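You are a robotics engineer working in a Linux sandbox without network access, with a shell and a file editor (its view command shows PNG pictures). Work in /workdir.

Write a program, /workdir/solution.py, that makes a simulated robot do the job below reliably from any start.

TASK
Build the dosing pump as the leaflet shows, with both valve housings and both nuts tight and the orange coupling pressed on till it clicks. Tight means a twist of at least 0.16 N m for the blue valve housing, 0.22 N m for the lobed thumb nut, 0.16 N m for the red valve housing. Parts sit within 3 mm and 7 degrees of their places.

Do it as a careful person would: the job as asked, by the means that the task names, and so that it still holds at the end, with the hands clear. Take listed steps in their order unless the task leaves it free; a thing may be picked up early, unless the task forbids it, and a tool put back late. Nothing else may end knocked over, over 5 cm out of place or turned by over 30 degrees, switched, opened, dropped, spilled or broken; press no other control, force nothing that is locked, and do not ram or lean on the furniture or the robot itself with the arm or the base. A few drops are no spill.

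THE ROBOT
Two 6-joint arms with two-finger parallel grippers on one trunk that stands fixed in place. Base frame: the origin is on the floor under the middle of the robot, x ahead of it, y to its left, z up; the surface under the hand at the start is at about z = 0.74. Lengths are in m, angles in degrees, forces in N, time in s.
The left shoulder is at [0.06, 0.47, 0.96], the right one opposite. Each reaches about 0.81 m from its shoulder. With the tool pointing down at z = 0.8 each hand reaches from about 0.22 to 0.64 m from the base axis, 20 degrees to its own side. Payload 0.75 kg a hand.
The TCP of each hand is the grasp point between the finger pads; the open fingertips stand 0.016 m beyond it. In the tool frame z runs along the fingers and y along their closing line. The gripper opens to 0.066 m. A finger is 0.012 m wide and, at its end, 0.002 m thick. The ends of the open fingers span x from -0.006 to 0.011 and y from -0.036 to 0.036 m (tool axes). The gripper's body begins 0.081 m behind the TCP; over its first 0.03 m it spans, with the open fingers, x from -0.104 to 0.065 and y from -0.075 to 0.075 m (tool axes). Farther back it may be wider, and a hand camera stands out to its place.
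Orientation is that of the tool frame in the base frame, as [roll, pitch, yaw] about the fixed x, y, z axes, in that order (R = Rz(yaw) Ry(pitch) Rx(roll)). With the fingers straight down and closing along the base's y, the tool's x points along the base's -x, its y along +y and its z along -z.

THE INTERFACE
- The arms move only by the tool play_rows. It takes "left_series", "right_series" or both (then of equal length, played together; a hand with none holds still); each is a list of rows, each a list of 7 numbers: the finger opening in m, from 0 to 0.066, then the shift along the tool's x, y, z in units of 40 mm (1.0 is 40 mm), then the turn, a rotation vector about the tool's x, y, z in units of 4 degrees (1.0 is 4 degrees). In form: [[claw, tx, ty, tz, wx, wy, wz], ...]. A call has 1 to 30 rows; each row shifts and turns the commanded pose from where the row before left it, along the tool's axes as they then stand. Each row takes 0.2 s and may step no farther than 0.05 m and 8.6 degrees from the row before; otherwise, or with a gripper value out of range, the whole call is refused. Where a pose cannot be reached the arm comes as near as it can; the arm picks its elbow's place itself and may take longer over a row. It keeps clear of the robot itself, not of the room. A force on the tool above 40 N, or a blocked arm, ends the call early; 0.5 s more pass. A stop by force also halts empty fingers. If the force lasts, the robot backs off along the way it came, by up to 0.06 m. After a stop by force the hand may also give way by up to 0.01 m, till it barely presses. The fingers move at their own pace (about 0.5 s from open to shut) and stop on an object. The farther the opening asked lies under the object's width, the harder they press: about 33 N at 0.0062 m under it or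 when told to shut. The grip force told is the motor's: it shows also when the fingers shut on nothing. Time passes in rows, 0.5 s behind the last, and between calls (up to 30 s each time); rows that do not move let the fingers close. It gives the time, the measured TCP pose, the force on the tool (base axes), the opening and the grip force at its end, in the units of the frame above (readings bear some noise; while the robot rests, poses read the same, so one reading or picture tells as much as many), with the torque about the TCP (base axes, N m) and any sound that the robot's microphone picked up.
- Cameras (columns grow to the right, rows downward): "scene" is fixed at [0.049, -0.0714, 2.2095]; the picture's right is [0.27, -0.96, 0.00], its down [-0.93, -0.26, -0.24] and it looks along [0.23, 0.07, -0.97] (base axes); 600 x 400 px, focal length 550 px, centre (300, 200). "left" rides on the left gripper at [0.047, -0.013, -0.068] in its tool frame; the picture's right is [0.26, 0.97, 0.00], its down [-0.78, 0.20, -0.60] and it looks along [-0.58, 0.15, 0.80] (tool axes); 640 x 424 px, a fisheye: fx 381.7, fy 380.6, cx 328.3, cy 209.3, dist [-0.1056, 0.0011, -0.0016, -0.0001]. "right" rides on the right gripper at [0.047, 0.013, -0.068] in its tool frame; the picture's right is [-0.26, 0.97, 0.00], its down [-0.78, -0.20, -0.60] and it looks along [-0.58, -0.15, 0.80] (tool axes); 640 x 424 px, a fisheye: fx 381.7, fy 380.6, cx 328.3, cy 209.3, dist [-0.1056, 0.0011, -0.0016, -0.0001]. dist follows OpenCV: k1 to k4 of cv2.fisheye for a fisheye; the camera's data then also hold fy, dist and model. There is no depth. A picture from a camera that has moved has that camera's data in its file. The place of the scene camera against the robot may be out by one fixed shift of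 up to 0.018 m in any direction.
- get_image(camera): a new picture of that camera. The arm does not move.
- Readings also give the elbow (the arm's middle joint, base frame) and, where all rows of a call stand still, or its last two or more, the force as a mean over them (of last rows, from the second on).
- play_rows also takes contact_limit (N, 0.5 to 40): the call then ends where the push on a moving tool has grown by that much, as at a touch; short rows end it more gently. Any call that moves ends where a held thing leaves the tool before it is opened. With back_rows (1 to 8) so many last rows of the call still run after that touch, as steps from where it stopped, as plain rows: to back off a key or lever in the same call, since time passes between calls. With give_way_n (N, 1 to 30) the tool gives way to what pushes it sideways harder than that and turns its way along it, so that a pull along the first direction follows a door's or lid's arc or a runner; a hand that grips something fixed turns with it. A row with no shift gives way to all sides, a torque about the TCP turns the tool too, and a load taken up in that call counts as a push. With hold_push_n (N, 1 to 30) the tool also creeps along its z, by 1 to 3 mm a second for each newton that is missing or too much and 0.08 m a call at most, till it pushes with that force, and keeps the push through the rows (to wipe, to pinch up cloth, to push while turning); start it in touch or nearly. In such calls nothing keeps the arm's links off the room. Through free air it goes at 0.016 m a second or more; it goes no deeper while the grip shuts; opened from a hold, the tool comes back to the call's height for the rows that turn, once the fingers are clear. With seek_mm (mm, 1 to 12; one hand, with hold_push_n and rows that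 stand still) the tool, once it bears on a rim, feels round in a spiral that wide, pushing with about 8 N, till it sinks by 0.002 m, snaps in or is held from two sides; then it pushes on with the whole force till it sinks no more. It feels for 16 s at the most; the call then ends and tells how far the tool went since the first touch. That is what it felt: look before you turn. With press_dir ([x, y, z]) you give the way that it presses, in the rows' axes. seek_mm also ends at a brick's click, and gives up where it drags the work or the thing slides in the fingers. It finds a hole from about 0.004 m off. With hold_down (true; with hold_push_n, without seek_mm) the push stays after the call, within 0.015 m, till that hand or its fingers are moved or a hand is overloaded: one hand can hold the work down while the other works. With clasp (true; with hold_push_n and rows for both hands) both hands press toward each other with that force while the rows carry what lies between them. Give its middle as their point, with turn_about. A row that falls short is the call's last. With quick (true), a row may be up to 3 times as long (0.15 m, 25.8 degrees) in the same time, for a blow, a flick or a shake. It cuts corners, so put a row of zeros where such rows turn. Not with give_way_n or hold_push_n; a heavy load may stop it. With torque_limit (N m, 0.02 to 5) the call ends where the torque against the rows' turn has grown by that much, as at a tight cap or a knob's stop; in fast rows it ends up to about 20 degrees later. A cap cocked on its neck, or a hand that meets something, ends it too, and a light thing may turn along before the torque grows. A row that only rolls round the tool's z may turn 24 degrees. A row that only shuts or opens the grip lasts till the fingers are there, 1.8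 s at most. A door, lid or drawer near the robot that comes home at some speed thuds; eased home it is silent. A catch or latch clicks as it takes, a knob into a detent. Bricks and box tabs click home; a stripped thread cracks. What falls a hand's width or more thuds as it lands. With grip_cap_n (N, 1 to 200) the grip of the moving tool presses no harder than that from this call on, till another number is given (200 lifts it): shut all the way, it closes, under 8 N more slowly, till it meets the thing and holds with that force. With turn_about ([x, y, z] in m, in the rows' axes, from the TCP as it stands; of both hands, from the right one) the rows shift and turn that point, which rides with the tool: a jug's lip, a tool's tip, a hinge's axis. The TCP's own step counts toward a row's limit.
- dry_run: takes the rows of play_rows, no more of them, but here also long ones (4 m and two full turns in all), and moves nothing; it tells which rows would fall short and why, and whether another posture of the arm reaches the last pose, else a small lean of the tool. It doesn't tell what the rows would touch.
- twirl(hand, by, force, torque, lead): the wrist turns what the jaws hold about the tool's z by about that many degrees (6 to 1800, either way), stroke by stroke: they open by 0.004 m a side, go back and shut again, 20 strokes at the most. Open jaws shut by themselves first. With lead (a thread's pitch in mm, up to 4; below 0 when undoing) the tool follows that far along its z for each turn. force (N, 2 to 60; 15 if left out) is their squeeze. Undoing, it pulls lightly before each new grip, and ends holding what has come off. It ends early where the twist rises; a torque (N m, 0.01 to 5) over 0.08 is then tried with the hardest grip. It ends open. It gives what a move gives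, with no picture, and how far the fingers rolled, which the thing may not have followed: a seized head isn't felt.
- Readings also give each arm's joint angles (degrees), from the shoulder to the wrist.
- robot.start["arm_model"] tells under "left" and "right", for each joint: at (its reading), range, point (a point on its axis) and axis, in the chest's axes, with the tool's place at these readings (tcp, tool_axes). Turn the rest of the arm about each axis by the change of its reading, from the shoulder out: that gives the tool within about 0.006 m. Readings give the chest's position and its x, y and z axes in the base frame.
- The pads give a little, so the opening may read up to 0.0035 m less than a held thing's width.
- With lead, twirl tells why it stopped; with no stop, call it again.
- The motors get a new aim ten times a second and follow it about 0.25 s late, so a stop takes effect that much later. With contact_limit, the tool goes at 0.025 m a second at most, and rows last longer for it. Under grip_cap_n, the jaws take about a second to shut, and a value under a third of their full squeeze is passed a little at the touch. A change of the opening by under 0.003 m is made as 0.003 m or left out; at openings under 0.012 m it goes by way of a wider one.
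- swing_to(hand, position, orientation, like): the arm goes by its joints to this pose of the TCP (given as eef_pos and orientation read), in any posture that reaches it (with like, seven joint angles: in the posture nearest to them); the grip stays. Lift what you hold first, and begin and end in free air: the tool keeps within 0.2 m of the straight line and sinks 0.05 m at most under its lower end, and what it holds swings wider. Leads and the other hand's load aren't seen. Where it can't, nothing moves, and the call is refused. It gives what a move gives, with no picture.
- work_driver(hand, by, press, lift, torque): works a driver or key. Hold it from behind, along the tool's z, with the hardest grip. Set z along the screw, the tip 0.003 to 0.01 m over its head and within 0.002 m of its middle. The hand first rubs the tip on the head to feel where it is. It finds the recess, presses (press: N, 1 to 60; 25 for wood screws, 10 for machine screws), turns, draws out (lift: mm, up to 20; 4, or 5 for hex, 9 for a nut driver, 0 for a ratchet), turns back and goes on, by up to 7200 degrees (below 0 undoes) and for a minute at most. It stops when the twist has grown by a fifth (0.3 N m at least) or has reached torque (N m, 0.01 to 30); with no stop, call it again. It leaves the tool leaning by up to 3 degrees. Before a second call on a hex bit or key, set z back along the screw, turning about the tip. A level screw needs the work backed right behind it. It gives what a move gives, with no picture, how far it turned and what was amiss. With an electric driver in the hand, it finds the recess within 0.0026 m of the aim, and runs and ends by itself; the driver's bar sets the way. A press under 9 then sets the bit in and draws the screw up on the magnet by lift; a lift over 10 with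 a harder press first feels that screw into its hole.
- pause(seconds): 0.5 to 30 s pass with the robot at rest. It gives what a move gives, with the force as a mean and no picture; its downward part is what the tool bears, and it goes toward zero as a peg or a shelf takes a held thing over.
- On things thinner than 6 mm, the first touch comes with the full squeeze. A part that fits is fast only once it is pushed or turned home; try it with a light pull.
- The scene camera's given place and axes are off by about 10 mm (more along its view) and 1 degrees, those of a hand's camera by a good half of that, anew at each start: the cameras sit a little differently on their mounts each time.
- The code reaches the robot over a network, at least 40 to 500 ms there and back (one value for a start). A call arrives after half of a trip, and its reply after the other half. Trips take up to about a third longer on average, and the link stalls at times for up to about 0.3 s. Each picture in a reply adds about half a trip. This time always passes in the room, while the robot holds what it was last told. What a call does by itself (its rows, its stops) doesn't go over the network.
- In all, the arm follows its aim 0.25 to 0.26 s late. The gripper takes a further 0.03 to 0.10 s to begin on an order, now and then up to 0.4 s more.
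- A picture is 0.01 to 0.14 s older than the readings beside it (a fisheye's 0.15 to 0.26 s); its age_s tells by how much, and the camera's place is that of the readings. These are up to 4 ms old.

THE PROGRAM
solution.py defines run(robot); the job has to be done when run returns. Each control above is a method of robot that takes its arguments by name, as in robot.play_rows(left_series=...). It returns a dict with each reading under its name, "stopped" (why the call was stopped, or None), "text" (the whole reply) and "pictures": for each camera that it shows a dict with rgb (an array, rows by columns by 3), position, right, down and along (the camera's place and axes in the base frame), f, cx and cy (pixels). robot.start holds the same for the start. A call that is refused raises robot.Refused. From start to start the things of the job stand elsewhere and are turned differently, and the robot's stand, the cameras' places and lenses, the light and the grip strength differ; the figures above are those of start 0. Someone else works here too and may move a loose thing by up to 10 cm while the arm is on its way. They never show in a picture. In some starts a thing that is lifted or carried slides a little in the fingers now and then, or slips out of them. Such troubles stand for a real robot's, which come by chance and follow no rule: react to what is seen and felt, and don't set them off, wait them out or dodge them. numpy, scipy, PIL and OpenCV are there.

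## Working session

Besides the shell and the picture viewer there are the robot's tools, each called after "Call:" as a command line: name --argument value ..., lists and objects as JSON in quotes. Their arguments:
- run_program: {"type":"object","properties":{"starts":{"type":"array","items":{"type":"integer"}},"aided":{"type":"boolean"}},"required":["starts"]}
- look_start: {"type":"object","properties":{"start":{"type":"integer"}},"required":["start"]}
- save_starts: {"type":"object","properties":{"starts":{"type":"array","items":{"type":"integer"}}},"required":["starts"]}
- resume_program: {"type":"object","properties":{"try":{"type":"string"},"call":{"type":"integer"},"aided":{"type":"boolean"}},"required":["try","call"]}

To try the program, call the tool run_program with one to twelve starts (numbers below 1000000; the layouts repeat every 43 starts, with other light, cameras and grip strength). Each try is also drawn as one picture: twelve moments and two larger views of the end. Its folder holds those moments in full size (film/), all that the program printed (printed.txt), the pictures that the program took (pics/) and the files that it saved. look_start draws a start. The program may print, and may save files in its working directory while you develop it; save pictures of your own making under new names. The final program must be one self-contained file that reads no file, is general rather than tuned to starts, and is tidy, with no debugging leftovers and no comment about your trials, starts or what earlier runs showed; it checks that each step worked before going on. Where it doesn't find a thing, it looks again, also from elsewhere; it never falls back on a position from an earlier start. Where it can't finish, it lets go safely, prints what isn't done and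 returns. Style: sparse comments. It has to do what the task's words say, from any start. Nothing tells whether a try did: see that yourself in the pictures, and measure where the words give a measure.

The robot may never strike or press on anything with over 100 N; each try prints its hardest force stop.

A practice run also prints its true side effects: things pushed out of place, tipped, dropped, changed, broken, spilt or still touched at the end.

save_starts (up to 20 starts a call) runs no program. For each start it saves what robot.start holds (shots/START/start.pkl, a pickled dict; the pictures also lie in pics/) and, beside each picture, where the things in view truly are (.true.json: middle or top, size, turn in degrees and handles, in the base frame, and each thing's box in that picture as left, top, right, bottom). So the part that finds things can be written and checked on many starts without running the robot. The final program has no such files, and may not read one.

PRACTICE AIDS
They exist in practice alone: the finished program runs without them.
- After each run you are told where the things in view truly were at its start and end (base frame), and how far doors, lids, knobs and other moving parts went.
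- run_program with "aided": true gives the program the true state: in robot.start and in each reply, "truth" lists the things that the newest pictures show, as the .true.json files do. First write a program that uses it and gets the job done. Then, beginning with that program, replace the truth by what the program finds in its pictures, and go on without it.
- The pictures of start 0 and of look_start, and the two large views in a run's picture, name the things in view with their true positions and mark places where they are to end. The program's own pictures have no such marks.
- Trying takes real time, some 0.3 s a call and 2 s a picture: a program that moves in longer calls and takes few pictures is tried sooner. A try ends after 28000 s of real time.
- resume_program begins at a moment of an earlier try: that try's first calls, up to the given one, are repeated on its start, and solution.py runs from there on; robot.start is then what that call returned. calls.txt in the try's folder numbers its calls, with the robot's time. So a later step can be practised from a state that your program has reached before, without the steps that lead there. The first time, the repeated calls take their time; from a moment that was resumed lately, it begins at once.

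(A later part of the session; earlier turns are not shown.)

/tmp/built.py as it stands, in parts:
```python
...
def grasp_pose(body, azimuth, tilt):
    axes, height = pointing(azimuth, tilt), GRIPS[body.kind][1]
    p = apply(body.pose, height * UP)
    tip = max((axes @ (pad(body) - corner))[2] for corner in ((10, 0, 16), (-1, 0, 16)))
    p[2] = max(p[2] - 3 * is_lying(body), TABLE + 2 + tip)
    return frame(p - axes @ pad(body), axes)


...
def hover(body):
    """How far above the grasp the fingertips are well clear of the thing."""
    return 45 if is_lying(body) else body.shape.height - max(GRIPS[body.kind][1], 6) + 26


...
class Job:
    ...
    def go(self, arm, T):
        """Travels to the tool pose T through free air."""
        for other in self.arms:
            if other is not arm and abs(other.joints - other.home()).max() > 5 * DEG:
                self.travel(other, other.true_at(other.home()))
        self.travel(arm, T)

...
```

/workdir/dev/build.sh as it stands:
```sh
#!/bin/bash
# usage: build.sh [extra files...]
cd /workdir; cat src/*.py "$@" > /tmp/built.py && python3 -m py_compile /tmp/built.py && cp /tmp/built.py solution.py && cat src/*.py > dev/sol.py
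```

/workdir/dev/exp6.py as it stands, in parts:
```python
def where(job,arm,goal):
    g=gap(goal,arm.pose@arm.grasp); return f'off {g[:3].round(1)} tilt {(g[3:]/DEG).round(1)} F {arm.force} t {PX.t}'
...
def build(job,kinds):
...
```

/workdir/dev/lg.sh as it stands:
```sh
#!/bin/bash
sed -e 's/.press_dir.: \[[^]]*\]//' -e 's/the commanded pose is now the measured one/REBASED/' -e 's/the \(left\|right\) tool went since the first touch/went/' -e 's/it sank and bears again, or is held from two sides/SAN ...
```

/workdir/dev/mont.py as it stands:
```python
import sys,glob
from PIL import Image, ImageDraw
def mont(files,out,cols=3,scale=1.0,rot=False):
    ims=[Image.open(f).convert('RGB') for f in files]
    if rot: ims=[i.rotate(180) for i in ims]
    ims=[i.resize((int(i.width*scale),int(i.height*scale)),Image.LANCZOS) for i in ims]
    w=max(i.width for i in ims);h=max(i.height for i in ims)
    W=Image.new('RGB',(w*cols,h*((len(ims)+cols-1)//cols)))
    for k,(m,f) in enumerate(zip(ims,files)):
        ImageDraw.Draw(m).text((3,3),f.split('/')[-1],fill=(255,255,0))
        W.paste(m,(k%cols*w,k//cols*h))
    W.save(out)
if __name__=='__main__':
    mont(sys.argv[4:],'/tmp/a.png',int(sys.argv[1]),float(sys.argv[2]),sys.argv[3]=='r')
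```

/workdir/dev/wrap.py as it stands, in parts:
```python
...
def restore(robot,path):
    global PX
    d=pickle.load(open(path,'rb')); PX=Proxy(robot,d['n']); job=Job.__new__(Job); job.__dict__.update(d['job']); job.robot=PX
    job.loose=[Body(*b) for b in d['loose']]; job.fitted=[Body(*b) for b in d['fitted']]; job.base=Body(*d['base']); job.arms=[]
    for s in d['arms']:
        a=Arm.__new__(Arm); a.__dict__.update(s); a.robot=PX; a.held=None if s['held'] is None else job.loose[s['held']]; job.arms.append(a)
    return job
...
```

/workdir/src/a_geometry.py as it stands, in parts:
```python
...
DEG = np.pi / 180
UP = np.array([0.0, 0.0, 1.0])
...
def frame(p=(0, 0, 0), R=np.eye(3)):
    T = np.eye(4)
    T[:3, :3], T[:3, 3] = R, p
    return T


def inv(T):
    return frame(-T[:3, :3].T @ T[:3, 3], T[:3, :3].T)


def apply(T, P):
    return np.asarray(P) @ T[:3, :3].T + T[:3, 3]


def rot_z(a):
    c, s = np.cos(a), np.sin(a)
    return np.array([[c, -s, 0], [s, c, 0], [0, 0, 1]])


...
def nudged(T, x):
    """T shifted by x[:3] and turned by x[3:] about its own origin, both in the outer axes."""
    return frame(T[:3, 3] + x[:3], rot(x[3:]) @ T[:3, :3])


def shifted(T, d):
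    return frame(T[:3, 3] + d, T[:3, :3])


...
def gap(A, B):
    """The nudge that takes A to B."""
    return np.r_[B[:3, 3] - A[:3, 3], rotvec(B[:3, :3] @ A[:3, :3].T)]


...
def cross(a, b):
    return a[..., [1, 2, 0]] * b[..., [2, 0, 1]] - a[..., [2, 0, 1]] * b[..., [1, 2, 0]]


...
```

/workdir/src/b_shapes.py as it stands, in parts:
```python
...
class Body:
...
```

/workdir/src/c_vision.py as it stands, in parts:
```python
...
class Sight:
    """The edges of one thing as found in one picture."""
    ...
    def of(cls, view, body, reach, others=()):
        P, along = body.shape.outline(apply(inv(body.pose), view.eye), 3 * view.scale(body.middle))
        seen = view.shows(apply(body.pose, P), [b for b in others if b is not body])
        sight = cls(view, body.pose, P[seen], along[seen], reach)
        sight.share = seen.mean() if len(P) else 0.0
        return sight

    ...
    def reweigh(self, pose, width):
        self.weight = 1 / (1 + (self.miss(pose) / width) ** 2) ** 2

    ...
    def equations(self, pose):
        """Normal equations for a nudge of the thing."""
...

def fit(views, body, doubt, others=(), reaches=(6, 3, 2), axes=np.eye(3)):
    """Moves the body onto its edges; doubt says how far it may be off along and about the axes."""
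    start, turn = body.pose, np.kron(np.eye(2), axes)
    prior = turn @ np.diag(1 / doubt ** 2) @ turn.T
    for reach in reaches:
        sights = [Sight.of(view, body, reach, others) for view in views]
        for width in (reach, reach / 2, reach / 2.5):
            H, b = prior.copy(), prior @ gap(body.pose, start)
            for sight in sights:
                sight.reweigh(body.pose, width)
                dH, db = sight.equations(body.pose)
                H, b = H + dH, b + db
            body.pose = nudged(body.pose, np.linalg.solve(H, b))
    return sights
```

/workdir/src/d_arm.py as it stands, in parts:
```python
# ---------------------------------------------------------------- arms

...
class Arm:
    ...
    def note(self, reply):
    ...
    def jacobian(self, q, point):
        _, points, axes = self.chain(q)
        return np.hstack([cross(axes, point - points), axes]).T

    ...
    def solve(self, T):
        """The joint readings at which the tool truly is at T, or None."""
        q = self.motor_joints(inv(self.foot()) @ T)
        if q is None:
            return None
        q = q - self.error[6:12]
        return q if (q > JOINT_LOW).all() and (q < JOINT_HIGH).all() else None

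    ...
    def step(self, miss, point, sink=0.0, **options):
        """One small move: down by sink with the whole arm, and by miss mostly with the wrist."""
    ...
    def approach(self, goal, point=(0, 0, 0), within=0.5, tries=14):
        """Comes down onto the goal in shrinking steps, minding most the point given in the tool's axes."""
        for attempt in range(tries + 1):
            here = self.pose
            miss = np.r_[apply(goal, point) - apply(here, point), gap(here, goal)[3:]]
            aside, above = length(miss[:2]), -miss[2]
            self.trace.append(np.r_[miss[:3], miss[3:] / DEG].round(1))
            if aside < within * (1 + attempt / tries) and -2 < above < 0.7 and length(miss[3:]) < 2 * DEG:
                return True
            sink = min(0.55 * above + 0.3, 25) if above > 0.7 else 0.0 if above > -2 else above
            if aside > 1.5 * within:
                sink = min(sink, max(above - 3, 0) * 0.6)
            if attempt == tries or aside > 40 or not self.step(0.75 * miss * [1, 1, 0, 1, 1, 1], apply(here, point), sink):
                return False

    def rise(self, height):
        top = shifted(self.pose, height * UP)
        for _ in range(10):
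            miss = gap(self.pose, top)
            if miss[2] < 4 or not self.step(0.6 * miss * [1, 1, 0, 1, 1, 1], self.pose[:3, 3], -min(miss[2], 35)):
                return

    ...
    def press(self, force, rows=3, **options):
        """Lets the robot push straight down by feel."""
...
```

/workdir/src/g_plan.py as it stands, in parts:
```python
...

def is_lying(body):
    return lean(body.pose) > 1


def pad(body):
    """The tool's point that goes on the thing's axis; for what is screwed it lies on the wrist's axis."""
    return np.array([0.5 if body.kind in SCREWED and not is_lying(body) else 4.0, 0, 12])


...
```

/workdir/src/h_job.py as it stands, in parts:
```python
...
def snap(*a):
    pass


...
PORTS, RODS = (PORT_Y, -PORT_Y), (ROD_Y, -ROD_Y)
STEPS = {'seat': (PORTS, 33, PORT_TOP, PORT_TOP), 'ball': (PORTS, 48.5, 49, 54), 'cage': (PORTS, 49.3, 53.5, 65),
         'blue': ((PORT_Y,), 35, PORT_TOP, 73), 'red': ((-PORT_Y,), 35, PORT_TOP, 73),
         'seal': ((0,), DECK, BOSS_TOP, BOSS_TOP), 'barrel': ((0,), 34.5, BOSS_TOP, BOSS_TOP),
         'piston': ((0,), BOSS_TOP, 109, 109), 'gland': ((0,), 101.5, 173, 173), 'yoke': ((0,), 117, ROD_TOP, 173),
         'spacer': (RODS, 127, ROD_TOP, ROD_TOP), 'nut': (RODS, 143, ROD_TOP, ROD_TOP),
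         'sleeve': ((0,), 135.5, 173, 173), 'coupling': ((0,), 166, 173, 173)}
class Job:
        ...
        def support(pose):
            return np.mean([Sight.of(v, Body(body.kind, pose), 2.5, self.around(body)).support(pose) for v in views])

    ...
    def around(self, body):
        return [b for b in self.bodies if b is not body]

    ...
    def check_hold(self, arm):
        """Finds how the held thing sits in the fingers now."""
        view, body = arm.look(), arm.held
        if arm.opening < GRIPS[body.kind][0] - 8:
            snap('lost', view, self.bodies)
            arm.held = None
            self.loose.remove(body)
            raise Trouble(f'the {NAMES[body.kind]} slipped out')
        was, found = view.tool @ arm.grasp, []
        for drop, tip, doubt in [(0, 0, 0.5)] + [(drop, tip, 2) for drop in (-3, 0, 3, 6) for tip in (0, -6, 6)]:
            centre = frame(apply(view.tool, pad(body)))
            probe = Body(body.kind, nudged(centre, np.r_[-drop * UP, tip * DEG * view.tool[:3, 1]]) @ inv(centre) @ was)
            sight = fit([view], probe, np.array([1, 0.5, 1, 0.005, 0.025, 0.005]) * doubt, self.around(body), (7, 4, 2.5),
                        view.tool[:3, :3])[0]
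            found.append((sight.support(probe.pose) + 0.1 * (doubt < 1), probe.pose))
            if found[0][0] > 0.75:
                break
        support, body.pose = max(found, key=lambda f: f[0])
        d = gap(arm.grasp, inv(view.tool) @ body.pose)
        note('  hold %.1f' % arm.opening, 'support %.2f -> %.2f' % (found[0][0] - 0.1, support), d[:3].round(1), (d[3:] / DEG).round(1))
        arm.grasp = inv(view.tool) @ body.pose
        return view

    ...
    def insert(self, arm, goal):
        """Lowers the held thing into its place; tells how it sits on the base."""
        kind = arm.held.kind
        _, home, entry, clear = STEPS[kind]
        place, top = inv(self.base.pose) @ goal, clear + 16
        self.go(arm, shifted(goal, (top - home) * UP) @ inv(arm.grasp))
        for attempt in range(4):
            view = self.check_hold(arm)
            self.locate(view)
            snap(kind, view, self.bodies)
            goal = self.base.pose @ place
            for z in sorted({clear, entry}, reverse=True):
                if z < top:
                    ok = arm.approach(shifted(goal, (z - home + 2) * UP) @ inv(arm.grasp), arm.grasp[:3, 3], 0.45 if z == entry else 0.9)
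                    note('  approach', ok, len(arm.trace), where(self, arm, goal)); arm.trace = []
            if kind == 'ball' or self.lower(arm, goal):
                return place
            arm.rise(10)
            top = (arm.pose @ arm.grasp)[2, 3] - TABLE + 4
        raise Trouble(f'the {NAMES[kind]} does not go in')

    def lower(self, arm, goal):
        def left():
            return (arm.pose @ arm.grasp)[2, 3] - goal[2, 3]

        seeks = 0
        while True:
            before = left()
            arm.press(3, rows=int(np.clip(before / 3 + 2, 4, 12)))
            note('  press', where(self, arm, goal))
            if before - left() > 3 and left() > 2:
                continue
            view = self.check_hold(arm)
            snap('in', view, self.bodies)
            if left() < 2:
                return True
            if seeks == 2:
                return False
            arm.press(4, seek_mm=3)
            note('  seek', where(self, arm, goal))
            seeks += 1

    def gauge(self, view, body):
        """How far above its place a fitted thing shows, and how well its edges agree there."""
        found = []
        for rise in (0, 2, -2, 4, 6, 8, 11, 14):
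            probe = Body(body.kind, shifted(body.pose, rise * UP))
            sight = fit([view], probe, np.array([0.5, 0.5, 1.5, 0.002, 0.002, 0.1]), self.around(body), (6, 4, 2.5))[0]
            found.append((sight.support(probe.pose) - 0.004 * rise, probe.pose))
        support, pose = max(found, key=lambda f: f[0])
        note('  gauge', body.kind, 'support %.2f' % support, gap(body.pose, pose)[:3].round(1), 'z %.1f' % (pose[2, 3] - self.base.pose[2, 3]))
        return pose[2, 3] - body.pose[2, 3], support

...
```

Call:
resume_program --try "014_start0" --call 40 --aided true

```text
start 0: the program ran to its end; ended at 443 s after 229 calls; force stops 0; side effects: none; picture: runs/021_start0/film.png
truly, at the start (base frame, m): valve seat middle [0.314, -0.034, 0.75], turned -112.0 degrees; ball cage middle [0.251, -0.158, 0.751], turned 132.0 degrees; brass spacer middle [0.586, -0.173, 0.745], turned 118.0 degrees; valve seat middle [0.463, 0.46, 0.75], turned 104.0 degrees; valve ball middle [0.328, -0.109, 0.748], turned 100.0 degrees; ball cage middle [0.594, 0.192, 0.751], turned -46.0 degrees; brass spacer middle [0.267, -0.231, 0.745], turned -31.0 degrees; barrel seal middle [0.598, 0.082, 0.744], turned -136.0 degrees; pump barrel middle [0.355, 0.393, 0.777], turned -92.0 degrees; pump piston middle [0.57, -0.07, 0.805], turned 78.0 degrees; rod gland middle [0.466, -0.273, 0.757], turned 128.0 degrees; pump yoke middle [0.287, -0.443, 0.745], turned 44.0 degrees; stroke sleeve middle [0.399, -0.301, 0.751], turned 3.0 degrees; blue valve housing middle [0.427, 0.316, 0.765], turned 36.0 degrees; lobed thumb nut middle [0.438, -0.411, 0.752], turned 111.0 degrees; red valve housing middle [0.463, 0.238, 0.761], turned 49.0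 degrees
truly, at the end (base frame, m): valve seat middle [0.43, -0.152, 0.783], turned -127.0 degrees; ball cage middle [0.251, -0.158, 0.751], turned 132.0 degrees; brass spacer middle [0.586, -0.173, 0.745], turned 118.0 degrees; valve seat middle [0.43, 0.052, 0.783], turned -156.0 degrees; valve ball middle [0.43, -0.152, 0.796], turned 128.0 degrees; ball cage middle [0.594, 0.192, 0.751], turned -46.0 degrees; brass spacer middle [0.267, -0.231, 0.745], turned -31.0 degrees; barrel seal middle [0.598, 0.082, 0.744], turned -136.0 degrees; pump barrel middle [0.355, 0.393, 0.777], turned -92.0 degrees; pump piston middle [0.57, -0.07, 0.805], turned 78.0 degrees; rod gland middle [0.466, -0.273, 0.757], turned 128.0 degrees; pump yoke middle [0.287, -0.443, 0.745], turned 44.0 degrees; stroke sleeve middle [0.399, -0.301, 0.751], turned 3.0 degrees; blue valve housing middle [0.427, 0.316, 0.765], turned 36.0 degrees; lobed thumb nut middle [0.438, -0.411, 0.752], turned 111.0 degrees; red valve housing middle [0.463, 0.238, 0.761], turned 49.0 degrees
ball no way to bring the ball to its place
ball no way to bring the ball to its place
ball no way to bring the ball to its place
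```

```bash
cd /workdir; dev/lg.sh 021_start0 170 | grep -v "^ *[0-9]*   \(look\|shut\|base\)" | head -150
```

```text
  40 MOVE seat right cost 4.3 [60. 15.] at [312. -37. 750.] to [ 428. -156.  773.]
  48   approach 6 [ 0.3 -0.2  0.1 -0.4  0.1 -0.1]
  54   approach 6 [-0.7  0.7  1.7 -0.3  0.4  0.3]
  59   hold 23.3 support 0.65 -> 0.75 [-0.1  0.1  0.6] [-0.   0.4 -0. ]
  62   hold 23.3 support 0.66 -> 0.76 [-0.  -0.1  0.3] [ 0.   0.5 -0. ]
  70   approach True 9 off [-0.1  0.1  8.9] tilt [-0.   0.2  0.1] F [-0.3  0.3  1.5] t 114.8
  71   press off [0.9 0.5 4.1] tilt [0.1 0.1 0.1] F [-0.3 -1.2  4.7] t 116.4
  72   press off [1.1 0.5 4. ] tilt [ 0.1  0.1 -0. ] F [ 0.6 -0.3  5.5] t 118.0
  73   hold 23.3 support 0.55 -> 0.65 [ 0.3 -0.  -0.2] [0.  0.2 0. ]
  74     >> {'hold_push_n': 4, , 'seek_mm': 3} went: [0.0, -0.0004, -0.0029] | stop3: SANK; REBASED
  74   seek off [ 1.  -0.4  1.1] tilt [ 0.  -0.1 -0.2] F [-2.8 -1.8  2.5] t 126.8
  75   press off [1.7 0.3 1. ] tilt [ 0.2 -0.3 -0.1] F [-5.3 -4.7  8.8] t 128.4
  76   hold 23.3 support 0.62 -> 0.72 [ 0.1  0.  -0.2] [-0.   0.1  0. ]
  80   gauge seat support 0.68 [ 0.3  0.5 -1.3] z 31.9
  80 MOVE seat left cost 5.3 [108.  22.] at [465. 458. 750.] to [429.  50. 773.]
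  90   approach 6 [0.5 1.5 1.7 0.2 0.3 0.4]
  94   approach 4 [ 0.2 -0.4  1.6 -0.1  0.2 -0.1]
  99   hold 23.3 support 0.71 -> 0.81 [0.3 0.3 0.7] [-0.   2.1  0. ]
 103   hold 23.3 support 0.65 -> 0.75 [ 0.4 -0.1 -0.9] [ 0. -0. -0.]
 109   approach True 7 off [ 0.2 -0.   8.7] tilt [ 0.  -0.2 -0.2] F [ 2.5 -1.6  0.5] t 174.0
 110   press off [ 1.4 -0.8  5.3] tilt [-0.1 -0.5 -0.1] F [-0.6  1.   7.8] t 175.6
 111   press off [ 1.2 -0.9  5.2] tilt [-0.2 -0.4 -0.1] F [-7.1  5.3  3.3] t 177.3
 112   hold 23.3 support 0.56 -> 0.66 [ 0.1 -0.1 -0.2] [-0.   0.2  0. ]
 113     >> {'hold_push_n': 4, , 'seek_mm': 3} went: [-0.0003, 0.0, -0.004] | stop3: SANK; REBASED
 113   seek off [ 0.3 -0.6  1.3] tilt [ 0.5  0.3 -1.7] F [ 5.9 -4.2  6.3] t 188.2
 114   press off [ 0.3 -0.6  1.3] tilt [ 0.5  0.2 -1.8] F [ 4.7 -3.6  4.7] t 189.8
 115   hold 23.3 support 0.51 -> 0.63 [ 1.6 -0.3 -1.8] [-0.1  3.2  0. ]
 116     >> {'hold_push_n': 4, , 'seek_mm': 3} went: [-0.0009, 0.0013, 0.0007]
 116   seek off [1.3 1.6 3.1] tilt [ 0.8 -3.6 -0.4] F [-4.1  4.9  2.3] t 208.2
 117   press off [1.7 1.9 2.5] tilt [ 1.1 -3.4  0.6] F [2.8 1.  9.8] t 209.9
 118   hold 23.3 support 0.61 -> 0.71 [ 0.2 -0.1  0.2] [ 0.  -0.1 -0. ]
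 123   hold 23.7 support 0.43 -> 0.69 [-0.2  1.1  2. ] [-2.3  0.8  1.1]
 137   approach False 15 off [-0.7  0.3  9.3] tilt [-1.4 -2.   1.1] F [-5.9  5.1  0.3] t 230.1
 138   press off [ 0.7 -0.4  3.8] tilt [-1.6 -2.2  1.3] F [-6.1  6.5  3.7] t 231.9
 139   press off [ 0.9 -0.5  3.8] tilt [-1.6 -2.2  1.3] F [-7.   7.7  6.2] t 233.5
 140   hold 23.5 support 0.56 -> 0.66 [ 0.1 -0.1 -0.2] [-0.1  0.2  0. ]
 141     >> {'hold_push_n': 4, , 'seek_mm': 3} went: [0.0, 0.0012, -0.0042] | stop3: SANK; REBASED
 141   seek off [ 0.7  0.4 -0.2] tilt [-2.3 -2.3  0.8] F [-2.2  1.1 -1.3] t 244.9
 142   press off [ 1.5 -0.1  0.2] tilt [-2.4 -2.4  0.7] F [-9.5  8.   5.7] t 246.5
 143   hold 23.3 support 0.56 -> 0.66 [0.3 0.  0.3] [ 0.   0.2 -0. ]
 147   gauge seat support 0.65 [0.1 0.1 0.1] z 33.1
 147 CHECKPOINT seat t 251.3
 147 MOVE ball right cost 8.0 [48.  0.] at [ 324. -112.  748.] to [ 428. -156.  790.]
 155   approach 4 [-0.1 -1.3  1.2 -0.5  0.5 -0.2]
 165   approach 10 [ 0.6  0.5  1.9 -0.2  0.1  0.4]
 169   hold 14.9 support 0.62 -> 0.76 [-1.7 -0.7  3.5] [-0.   0.5 -0. ]
 172   hold 14.9 support 0.56 -> 0.85 [ 2.5  1.  -5.6] [ 0.  -0.6 -0. ]
 175   approach True 4 off [ 0.2 -0.3  7.8] tilt [ 1.4 -1.2 -0. ] F [-0.7 -0.3  2.1] t 288.8
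 189   approach False 15 off [ 0.4 -0.1  3.9] tilt [ 1.2 -1.5  0.2] F [-6.5 -4.3 21.6] t 303.1
 193   gauge ball support 0.96 [ 0.4 -0.5 -1. ] z 47.3
 193 TROUBLE no way to bring the ball to its place
 231 refound []
 231 TROUBLE no way to bring the ball to its place
 269 refound []
 269 TROUBLE no way to bring the ball to its place
```

```bash
cd /workdir && python3 - <<'E'
s=open('src/c_vision.py').read()
old=s[s.index("def fit("):s.index("# ---------------------------------------------------------------- arms")] if "---- arms" in s else s[s.index("def fit("):]
s=s.replace(old,'''def fit(views, body, doubt, others=(), reaches=(6, 3, 2), hinge=None):
    """Moves the body onto its edges; doubt says how far it may be off along and about the hinge's axes."""
    start, A = body.pose, np.eye(6)
    if hinge is not None:
        A[:3, 3:] = cross(np.eye(3), hinge[:3, 3] - start[:3, 3]).T
        A = np.kron(np.eye(2), hinge[:3, :3].T) @ A
    prior = A.T @ np.diag(1 / doubt ** 2) @ A
    for reach in reaches:
        sights = [Sight.of(view, body, reach, others) for view in views]
        for width in (reach, reach / 2, reach / 2.5):
            H, b = prior.copy(), prior @ gap(body.pose, start)
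            for sight in sights:
                sight.reweigh(body.pose, width)
                dH, db = sight.equations(body.pose)
                trust = 1 / (1 + len(sight.P) / 60)
                H, b = H + trust * dH, b + trust * db
            body.pose = nudged(body.pose, np.linalg.solve(H, b))
    return sights


''')
open('src/c_vision.py','w').write(s)

s=open('src/d_arm.py').read()
s=s.replace('''            if attempt == tries or aside > 40 or not self.step(0.75 * miss * [1, 1, 0, 1, 1, 1], apply(here, point), sink):
                return False
''','''            if attempt == tries or aside > 40 or self.leaning():
                return False
            if not self.step(0.75 * miss * [1, 1, 0, 1, 1, 1], apply(here, point), sink):
                return False

    def leaning(self):
        """Whether the command lies lower than friction explains, as when the hand bears on something."""
        band = self.band(self.joints)
        return self.jacobian(self.joints, self.read[:3, 3])[2] @ (self.lag - np.clip(self.lag, -band, band)) < -6
''')
open('src/d_arm.py','w').write(s)

s=open('src/h_job.py').read()
old=s[s.index("        was, found = view.tool @ arm.grasp, []"):s.index("        support, body.pose = max(found")]
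s=s.replace(old,'''        was, found = view.tool @ arm.grasp, []
        hinge = frame(apply(view.tool, pad(body)), rot_z(arm.azimuth))
        for drop, tip, slid in [(0, 0, False)] + [(drop, tip, True) for drop in (0, 3, -3, 6) for tip in (0, -6, 6)]:
            start = nudged(hinge, np.r_[-drop * UP, tip * DEG * hinge[:3, 1]]) @ inv(hinge) @ was
            probe = Body(body.kind, start)
            doubt = np.array([0.4, 0.3, 3, 0.004, 0.08, 0.004] if slid else [0.2, 0.3, 0.4, 0.003, 0.01, 0.003])
            sight = fit([view], probe, doubt, self.around(body), (7, 4, 2.5), hinge)[0]
            found.append((sight.support(probe.pose) + 0.15 * (not slid), probe.pose))
            if found[0][0] > 0.75:
                break
''').replace("(found[0][0] - 0.1, support)","(found[0][0] - 0.15, support - 0.15 * (support == found[0][0]))")
old=s[s.index("    def lower(self"):s.index("    def gauge(")]
s=s.replace(old,'''    def lower(self, arm, goal, tolerance):
        """Pushes lightly down, and feels for the way in where the thing bears on a rim."""
        def left():
            return (arm.pose @ arm.grasp)[2, 3] - goal[2, 3]

        seeks = 0
        while left() > tolerance:
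            before = left()
            arm.press(3, rows=int(np.clip(before / 3 + 2, 4, 12)))
            note('  press', where(self, arm, goal))
            if before - left() < 3 and left() > tolerance:
                if seeks == 2:
                    return False
                arm.press(4, seek_mm=3)
                note('  seek', where(self, arm, goal))
                seeks += 1
                tolerance = 2.8
            if left() <= tolerance:
                view = self.check_hold(arm)
                snap('in', view, self.bodies)
        return True

''').replace("self.lower(arm, goal):","self.lower(arm, goal, np.clip((entry - home) / 3, 1.2, 2.5)):")
s=s.replace("'ball': (PORTS, 48.5, 49, 54)","'ball': (PORTS, 51, 49.5, 54)")
open('src/h_job.py','w').write(s)
s=open('src/g_plan.py').read()
old=s[s.index("GRIPS = "):s.index("def is_lying")]
s=s.replace(old,'''GRIPS = {'seat': (24.4, 13.5, 25), 'ball': (16, 9, 12), 'cage': (24.2, 15, 16), 'blue': (41.5, 33, 25),
         'red': (41.5, 33, 25), 'seal': (45, 0, 4), 'barrel': (43, 58, 18), 'piston': (11.7, 102, 30),
         'gland': (23.6, 25, 25), 'yoke': (42.4, 0, 30), 'spacer': (20.2, 0, 22), 'nut': (31, 18, 25),
         'sleeve': (22, 12, 20), 'coupling': (22, 11, 33)}


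''')
open('src/g_plan.py','w').write(s)
E
cat > dev/m.py <<'E'
def run(robot):
    job=restore(robot,'/workdir/runs/021_start0/ck_seat.pkl')
    build(job,list(STEPS)[1:])
E
dev/build.sh dev/wrap.py dev/exp6.py dev/m.py
```

```text
(no output)
```

Call:
resume_program --try "021_start0" --call 147 --aided false

```text
start 0: the program ran to its end; ended at 1463 s after 834 calls; force stops 0; side effects: none; picture: runs/022_start0/film.png
truly, at the start (base frame, m): valve seat middle [0.314, -0.034, 0.75], turned -112.0 degrees; ball cage middle [0.251, -0.158, 0.751], turned 132.0 degrees; brass spacer middle [0.586, -0.173, 0.745], turned 118.0 degrees; valve seat middle [0.463, 0.46, 0.75], turned 104.0 degrees; valve ball middle [0.328, -0.109, 0.748], turned 100.0 degrees; ball cage middle [0.594, 0.192, 0.751], turned -46.0 degrees; brass spacer middle [0.267, -0.231, 0.745], turned -31.0 degrees; barrel seal middle [0.598, 0.082, 0.744], turned -136.0 degrees; pump barrel middle [0.355, 0.393, 0.777], turned -92.0 degrees; pump piston middle [0.57, -0.07, 0.805], turned 78.0 degrees; rod gland middle [0.466, -0.273, 0.757], turned 128.0 degrees; pump yoke middle [0.287, -0.443, 0.745], turned 44.0 degrees; stroke sleeve middle [0.399, -0.301, 0.751], turned 3.0 degrees; blue valve housing middle [0.427, 0.316, 0.765], turned 36.0 degrees; lobed thumb nut middle [0.438, -0.411, 0.752], turned 111.0 degrees; red valve housing middle [0.463, 0.238, 0.761], turned 49.0 degrees
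truly, at the end (base frame, m): brass spacer middle [0.586, -0.173, 0.745], turned 118.0 degrees; brass spacer middle [0.267, -0.231, 0.745], turned -31.0 degrees; barrel seal middle [0.598, 0.082, 0.744], turned -136.0 degrees; pump barrel middle [0.355, 0.393, 0.777], turned -92.0 degrees; pump piston middle [0.57, -0.07, 0.805], turned 78.0 degrees; rod gland middle [0.466, -0.273, 0.757], turned 128.0 degrees; pump yoke middle [0.287, -0.443, 0.745], turned 44.0 degrees; stroke sleeve middle [0.399, -0.301, 0.751], turned 3.0 degrees; blue valve housing middle [0.43, 0.051, 0.794], turned -2.0 degrees; lobed thumb nut middle [0.438, -0.411, 0.752], turned 111.0 degrees; red valve housing middle [0.427, -0.153, 0.803], turned 57.0 degrees; lobed thumb nut middle [0.336, -0.253, 0.752], turned -10.0 degrees; rod coupling middle [0.3, -0.177, 0.752], turned 109.0 degrees; leaflet middle [0.762, 0.011, 0.873], turned -86.0 degrees; ball rest middle [0.395, 0.175, 0.744], turned -90.0 degrees; pump block middle [0.429, -0.051, 0.814], turned -91.0 degrees
cage the cage is no longer there
seal the seal slipped out
seal the seal slipped out
seal the seal slipped out
```

```bash
cd /workdir; dev/lg.sh 022_start0 150 | grep -v "^ *[0-9]*   \(look\|shut\|base\|approach [0-9]\)" | cut -c1-130| head -170
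```

```text
 147 MOVE ball left cost 3.5 [-12.  15.] at [624. 312. 748.] to [430.  49. 793.]
 173   hold 14.7 support 0.89 -> 0.89 [ 0.  0. -0.] [-0.  0. -0.]
 176   hold 14.7 support 0.81 -> 0.81 [ 0.   0.2 -0.1] [-0.  0.  0.]
 182   approach True 7 off [ 0.5 -0.3  4.8] tilt [-0.1 -0.3 -0. ] F [ 2.6 -1.1  1.9] t 293.4
 196   approach False 15 off [ 0.3 -1.4  0.5] tilt [-0.5 -0.3 -0.2] F [ 1.  -1.6 -1.5] t 307.7
 200   gauge ball support 0.73 [-0.1  0.3 -1.4] z 49.6
 200 MOVE ball right cost 3.7 [36. 15.] at [ 324. -112.  748.] to [ 427. -155.  791.]
 220   hold 14.7 support 0.84 -> 0.84 [-0.1  0.1 -0.1] [-0. -0.  0.]
 223   hold 14.7 support 0.50 -> 0.50 [-0.  -0.3 -0.1] [ 0. -0.  0.]
 227   approach True 5 off [ 0.7 -0.8  4.1] tilt [ 0.2 -0.7  0. ] F [-0.2  0.2  2. ] t 345.9
 234   approach True 8 off [0.1 0.  0.6] tilt [ 0.5 -0.5  0.2] F [1.3 0.8 6.3] t 353.1
 238   gauge ball support 0.74 [-0.5  0.5 -1.3] z 49.7
 238 CHECKPOINT ball t 357.9
 238 MOVE cage left cost 8.2 [-48.  15.] at [594. 189. 752.] to [429.  49. 789.]
 243 TROUBLE the cage is no longer there
 282 refound [('cage', array([602., 126., 752.]))]
 282 MOVE cage right cost 8.4 [168.   0.] at [ 249. -160.  752.] to [ 428. -155.  789.]
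 296   hold 22.9 support 0.45 -> 0.77 [ 1.   0.4 -0.7] [0.  3.1 0.1]
 299   hold 22.9 support 0.73 -> 0.73 [-0.   0.2  0.1] [-0.  0.  0.]
 302   approach True 4 off [-0.6 -0.3 16.9] tilt [ 0.4  0.  -0. ] F [-2.9 -2.7  1.8] t 464.0
 304   approach True 3 off [0.2 0.2 4.8] tilt [ 0.6 -0.6 -0. ] F [0.5 0.2 3.6] t 466.1
 305   press off [ 0.4 -0.4  3.4] tilt [ 0.5 -0.7  0.2] F [-0.3 -2.6  7.4] t 467.7
 306     >> {'hold_push_n': 4, , 'seek_mm': 3} went: [0.001, 0.0003, -0.0034] | stop3: SANK; REBASED
 306   seek off [ 1.2 -0.4  0.1] tilt [ 0.  -0.3  0.6] F [1.9 1.5 7.2] t 479.1
 307   hold 22.9 support 0.49 -> 0.80 [ 1.2 -0.1 -0.4] [-0.   4.9 -0. ]
 311   gauge cage support 0.68 [-0.6 -1.   1.7] z 51.0
 311 MOVE cage left cost 8.5 [-36.  22.] at [602. 126. 752.] to [430.  51. 789.]
 338   hold 23.3 support 0.77 -> 0.77 [ 0.   0.  -0.4] [ 0.   0.5 -0. ]
 341   hold 23.3 support 0.78 -> 0.78 [ 0.1 -0.  -0.1] [ 0.   0.3 -0. ]
 345   approach True 5 off [-0.1  0.9 16.3] tilt [ 0.2 -0.1  0.3] F [-3.2  2.8  1.3] t 525.8
 358   approach True 14 off [ 0.6 -0.4  6.8] tilt [-0.  -0.1 -0.2] F [ 1.  -2.2 -2.7] t 539.2
 359   press off [ 3.9 -3.1  8.7] tilt [-0.9 -0.9 -0.2] F [ 1.9 -3.   0.3] t 540.9
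 360     >> {'hold_push_n': 4, , 'seek_mm': 3} went: [-0.002, 0.0029, -0.0021]
 360   seek off [ 5.1 -2.8  1.9] tilt [-1.8 -1.4 -1. ] F [-3.5  0.7  2.1] t 559.4
 361   hold 23.3 support 0.34 -> 0.68 [ 2.6 -0.1 -1.4] [-0. 10. -0.]
 365   gauge cage support 0.73 [-0.1  0.8  0.4] z 49.6
 365 CHECKPOINT cage t 563.9
 365 MOVE blue left cost 5.7 [-24.   0.] at [428. 313. 765.] to [429.  49. 775.]
 382   hold 40.7 support 0.77 -> 0.77 [ 0.1 -0.1 -0.3] [ 0.1 -0.1  0. ]
 385   hold 40.7 support 0.78 -> 0.78 [ 0.1 -0.1 -0.2] [ 0.1  0.  -0. ]
 386   approach False 2 off [ 2.2  1.4 46.8] tilt [0.7 0.1 0.4] F [ 2.9 -1.1  0.9] t 588.8
 386   approach False 1 off [ 2.2  1.4 46.8] tilt [0.7 0.1 0.4] F [ 2.9 -1.1  0.9] t 588.8
 387   press off [ 1.1  1.7 11.8] tilt [0.9 0.3 0.4] F [-1.5  0.3  0.6] t 592.0
 388   press off [1.8 1.3 0.3] tilt [0.7 0.2 0.4] F [ 2.9 -1.1 10. ] t 593.9
 389   hold 40.7 support 0.77 -> 0.77 [ 0.1 -0.   0.1] [ 0.1 -0.2 -0. ]
 390   stroke -68 [ 8.7 -8.  -2. ] [0.37 0.41 0.07] 40.7
 393   strokes left 8.0 [ -38.83 -143.83]
 396   gauge blue support 0.80 [-0.2  0.5  0.7] z 35.7
 399   stroke -105 [-6.5  6.1 -0.9] [-0.1  -0.04  0.01] 0.0
 402   gauge blue support 0.82 [-0.4  0.5  0.1] z 35.8
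 411   stroke -104 [-11.9   8.4  -2.5] [-0.51 -0.29  0.07] 40.9
 414   gauge blue support 0.72 [ 0.2  1.6 -1.5] z 34.3
 422   stroke -104 [-12.2   8.1  -2.1] [ 0.   -0.12  0.08] 40.7
 425   gauge blue support 0.68 [ 0.2  1.6 -0.4] z 33.9
 441   stroke -104 [-11.1   8.4  -1.8] [-0.1  -0.19  0.06] 40.7
 444   gauge blue support 0.42 [ 0.6  0.6 -1.3] z 32.6
 452   stroke -104 [-15.4  12.3  -1. ] [-0.37 -0.29  0.08] 41.4
 455   gauge blue support 0.71 [ 0.3  1.5 -1.1] z 32.8
 471   stroke -104 [-13.8  11.   -1.2] [-0.32 -0.25  0.06] 40.9
 474   gauge blue support 0.47 [ 0.4  0.6 -1. ] z 31.8
 490   stroke -104 [-10.4   8.4  -0.4] [0.09 0.08 0.06] 41.4
 493   gauge blue support 0.49 [ 0.4  0.6 -0.9] z 31.9
 501   stroke -104 [-11.    8.7  -0.6] [ 0.12 -0.03  0.06] 41.4
 504   gauge blue support 0.71 [ 0.2  1.6 -0.7] z 32.2
 513   stroke -104 [-13.7  10.1   0.1] [0.14 0.03 0.09] 41.4
 516   gauge blue support 0.42 [ 0.4  0.4 -1.2] z 31.0
 525   stroke -105 [-13.8  10.4  -1.9] [-0.37 -0.31  0.09] 41.2
 528   gauge blue support 0.51 [ 0.3  1.3 -1. ] z 31.2
 544   stroke -104 [-12.9   9.8  -1.4] [-0.32 -0.24  0.06] 41.4
 547   gauge blue support 0.51 [ 0.5  0.8 -0.7] z 30.4
 552   stroke -105 [-13.5  10.   -3.4] [-0.54 -0.31  0.07] 40.7
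 555   gauge blue support 0.74 [0.  1.6 0.4] z 30.8
 559   stroke -105 [-12.3   8.   -2. ] [-0.18 -0.12  0.08] 41.4
 562   gauge blue support 0.67 [ 0.1  1.5 -0.7] z 30.1
 567   stroke -105 [-13.4   9.4  -3.5] [-0.4  -0.18  0.07] 40.9
 570   gauge blue support 0.44 [ 0.3  0.6 -1.2] z 28.9
 575     >> {'torque_limit': 0.25} stop7: the torque grew by the amount asked; REBASED
 575   stroke -47 [ 1.6 -0.8  6.1] [ 0.09  0.   -0.19] 40.9
 577   tighten -48.9 [-7.4  7.   4.7] [-0.03 -0.41  0.61] 40.9
 581   gauge blue support 0.72 [-0.1  1.5 -0.7] z 29.4
 581 CHECKPOINT blue t 886.5
 581 RELAY red left cost 14.5 [ 48.92 -36.  ] at [464. 236. 761.] to [254.  60. 740.]
 605   hold 41.4 support 0.71 -> 0.71 [ 0.8 -0.2 -0.7] [ 0.   0.5 -0. ]
 608   hold 41.4 support 0.78 -> 0.78 [ 0.2 -0.2 -0.2] [ 0.   0.3 -0.1]
 613   touch off [ 2.8 -1.2 -0.2] tilt [ 0.1 -0.8  0.8] F [-2.6  3.   1. ] t 928.7
 617   set down support 0.64
 617 MOVE red right cost 5.8 [72.  0.] at [255.  57. 774.] to [ 428. -157.  775.]
 637   hold 41.4 support 0.59 -> 0.59 [ 0.3  0.2 -0.4] [0.  0.3 0. ]
 640   hold 41.4 support 0.62 -> 0.62 [-0.   0.  -0.3] [-0.  -0.2 -0. ]
 644   approach True 5 off [-0.4  0.2 40.1] tilt [ 0.1 -0.2 -0.1] F [1.8 0.4 2. ] t 971.9
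 649   approach True 6 off [-0.2  0.4  7.6] tilt [ 0.2 -0.1  0.1] F [0.1 0.3 1.8] t 977.2
 650   press off [0.8 0.8 1.8] tilt [ 0.2 -0.3  0.3] F [1.3 1.7 0.5] t 978.8
 651   press off [ 1.4 -0.1 -0.3] tilt [ 0.1 -0.3  0.2] F [-1.7 -1.5 11.2] t 980.4
 652   hold 41.4 support 0.63 -> 0.63 [ 0.4  0.1 -0.1] [-0.1  0.3  0. ]
 653   stroke -55 [ 0.3 -1.  10.5] [-0.01  0.31  0.05] 41.4
 657   strokes right 8.0 [140.55  35.55]
 660   gauge red support 0.72 [ 0.1 -0.9  1.5] z 36.5
 669   stroke -105 [10.4  5.6 -0.4] [-0.23  0.02  0.03] 41.4
 672   gauge red support 0.70 [ 0.1 -0.  -1.5] z 35.0
 679   stroke -105 [6.2 4.3 0.5] [-0.07 -0.14  0.01] 41.2
 682   gauge red support 0.72 [ 0.1 -0.1 -0.5] z 34.5
 689   stroke -105 [ 8.   7.8 -0.3] [-0.36  0.04  0.08] 40.9
 692   gauge red support 0.72 [ 0.2 -0.1 -0.4] z 34.1
 702   stroke -105 [3.7 3.2 0.6] [-0.04  0.17  0.05] 41.4
 705   gauge red support 0.73 [ 0.2 -0.1 -0.6] z 33.5
 713   stroke -105 [6.1 3.6 1.7] [-0.23  0.06  0.02] 41.2
 716   gauge red support 0.74 [ 0.2 -0.2 -0.5] z 33.0
 721   stroke -105 [7.  4.1 1.4] [-0.26  0.14  0.02] 40.9
 724   gauge red support 0.72 [ 0.1 -0.1 -0.8] z 32.2
 729   stroke -106 [ 6.3  5.  -0.4] [-0.14  0.11  0.07] 41.4
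 732   gauge red support 0.72 [ 0.1 -0.1 -0.4] z 31.8
 737   stroke -105 [6.2 5.4 0.6] [-0.12  0.12  0.07] 41.2
 740   gauge red support 0.70 [ 0.1  0.  -0.9] z 30.9
 746   stroke -105 [6.  3.7 0. ] [-0.03 -0.03  0.07] 40.9
 749   gauge red support 0.71 [ 0.1 -0.  -0.4] z 30.5
 754     >> {'torque_limit': 0.25} stop12: the torque grew by the amount asked; REBASED
 754   stroke -82 [-1.6 -0.9  0.4] [ 0.04 -0.25 -0.23] 41.6
 756   tighten -83.9 [3.1 2.3 0. ] [0.13 0.03 0.43] 41.2
 757   tighten -86.1 [6.3 3.8 0.9] [-0.1   0.18  0.35] 41.2
 758   tighten -88.6 [3.2 1.7 0. ] [ 0.12 -0.05  0.3 ] 41.2
 759   tighten -91.4 [5.5 3.6 0. ] [-0.06  0.23  0.22] 40.9
 760   tighten -94.1 [5.6 2.4 1. ] [0.21 0.55 0.37] 40.7
 761   tighten -95.5 [5.  2.1 0.1] [0.14 0.47 0.63] 40.7
 765   gauge red support 0.72 [-0.2 -0.2 -0.3] z 30.2
 765 CHECKPOINT red t 1163.7
 765 MOVE seal left cost 13.0 [-60.  43.] at [597.  79. 744.] to [428. -53. 767.]
 812 TROUBLE the seal slipped out
 852 refound [('seal', array([598.,  78., 744.]))]
 852 MOVE seal left cost 12.9 [-60.  43.] at [597.  79. 744.] to [428. -53. 767.]
 897 TROUBLE the seal slipped out
 936 refound [('seal', array([597.,  79., 744.]))]
 936 MOVE seal left cost 12.9 [-60.  43.] at [597.  79. 744.] to [428. -53. 767.]
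 981 TROUBLE the seal slipped out
```

```bash
cd /workdir && dev/lg.sh 022_start0 200 | awk '$1>=765 && $1<=812' | cut -c1-170; cd runs/022_start0; ls o_03[3-6]* o_08[01]*; python3 ../../dev/mont.py 3 0.8 n o_0341* o_0361* o_0365* o_0243* $(ls o_080*shut*) o_0812*
```

```text
 765   base support 0.75 n 567 [ 1.   0.9 -0.2] yaw -1.1
 765   gauge red support 0.72 [-0.2 -0.2 -0.3] z 30.2
 765 CHECKPOINT red t 1163.7
 765 MOVE seal left cost 13.0 [-60.  43.] at [597.  79. 744.] to [428. -53. 767.]
 770   look seal support 0.50 patch 0.84 [0.2 0.4]
 784   approach 15 [-6.3  1.7 -7.6  1.6  0.2 -1.1]
 785   look seal support 0.44 patch 0.81 [ 0.4 -0.3]
 799   approach 15 [-5.3  2.2 -6.9  1.3 -0.4 -0.7]
 801   shut 0.0 14.0 support 0.40 [0.2 0.1] [19.3 -2.8 20.8]
 812 TROUBLE the seal slipped out
o_0334_shut.jpg
o_0341_cage.jpg
o_0361_in.jpg
o_0365_done.jpg
o_0801_shut.jpg
o_0812_lost.jpg
```

View /tmp/a.png

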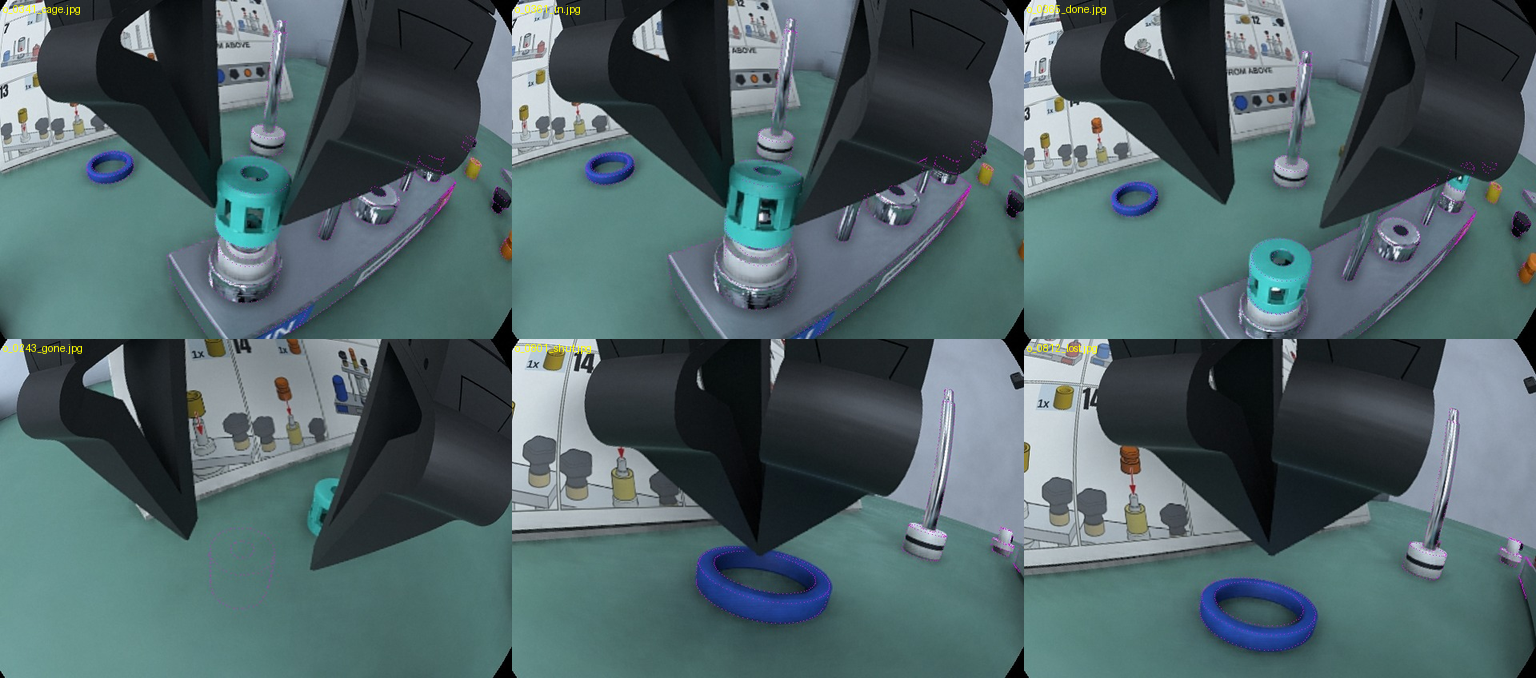

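```bash
cd /workdir && cat > dev/m.py <<'E'
def run(robot):
    job=restore(robot,'/workdir/runs/022_start0/ck_red.pkl')
    b=next(b for b in job.loose if b.kind=='seal'); arm=job.arms[0]; way=(-60*DEG,43*DEG); arm.asked=65
    job.go(arm,shifted(grasp_pose(b,*way),hover(b)*UP))
    st=arm.step
    def step(*a,**k):
        r=st(*a,**k); note(gap(arm.pose,grasp_pose(b,*way))*[1,1,1,57,57,57],'q',arm.joints/DEG,'lag',arm.lag/DEG,arm.force); return r
    arm.step=step
    arm.approach(grasp_pose(b,*way),pad(b),1.2)
    arm.rise(25)
E
dev/build.sh dev/wrap.py dev/exp6.py dev/m.py
```

```text
(no output)
```

Call:
resume_program --try "022_start0" --call 765

```text
start 0: the program ran to its end; ended at 1199 s after 28 calls; force stops 0; side effects: none; picture: runs/023_start0/film.png
truly, at the start (base frame, m): valve seat middle [0.314, -0.034, 0.75], turned -112.0 degrees; ball cage middle [0.251, -0.158, 0.751], turned 132.0 degrees; brass spacer middle [0.586, -0.173, 0.745], turned 118.0 degrees; valve seat middle [0.463, 0.46, 0.75], turned 104.0 degrees; valve ball middle [0.328, -0.109, 0.748], turned 100.0 degrees; ball cage middle [0.594, 0.192, 0.751], turned -46.0 degrees; brass spacer middle [0.267, -0.231, 0.745], turned -31.0 degrees; barrel seal middle [0.598, 0.082, 0.744], turned -136.0 degrees; pump barrel middle [0.355, 0.393, 0.777], turned -92.0 degrees; pump piston middle [0.57, -0.07, 0.805], turned 78.0 degrees; rod gland middle [0.466, -0.273, 0.757], turned 128.0 degrees; pump yoke middle [0.287, -0.443, 0.745], turned 44.0 degrees; stroke sleeve middle [0.399, -0.301, 0.751], turned 3.0 degrees; blue valve housing middle [0.427, 0.316, 0.765], turned 36.0 degrees; lobed thumb nut middle [0.438, -0.411, 0.752], turned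 111.0 degrees; red valve housing middle [0.463, 0.238, 0.761], turned 49.0 degrees
truly, at the end (base frame, m): valve seat middle [0.427, -0.153, 0.783], turned -131.0 degrees; ball cage middle [0.427, -0.153, 0.801], turned 17.0 degrees; brass spacer middle [0.586, -0.173, 0.745], turned 118.0 degrees; valve seat middle [0.43, 0.051, 0.783], turned -159.0 degrees; valve ball middle [0.427, -0.153, 0.796], turned 95.0 degrees; brass spacer middle [0.267, -0.231, 0.745], turned -31.0 degrees; barrel seal middle [0.598, 0.082, 0.744], turned -136.0 degrees; pump barrel middle [0.355, 0.393, 0.777], turned -92.0 degrees; pump piston middle [0.57, -0.07, 0.805], turned 78.0 degrees; rod gland middle [0.466, -0.273, 0.757], turned 128.0 degrees; pump yoke middle [0.287, -0.443, 0.745], turned 44.0 degrees; stroke sleeve middle [0.399, -0.301, 0.751], turned 3.0 degrees; blue valve housing middle [0.43, 0.051, 0.794], turned -2.0 degrees; lobed thumb nut middle [0.438, -0.411, 0.752], turned 111.0 degrees; red valve housing middle [0.427, -0.153, 0.803], turned 57.0 degrees; lobed thumb nut middle [0.336, -0.253, 0.752], turned -10.0 degrees
```

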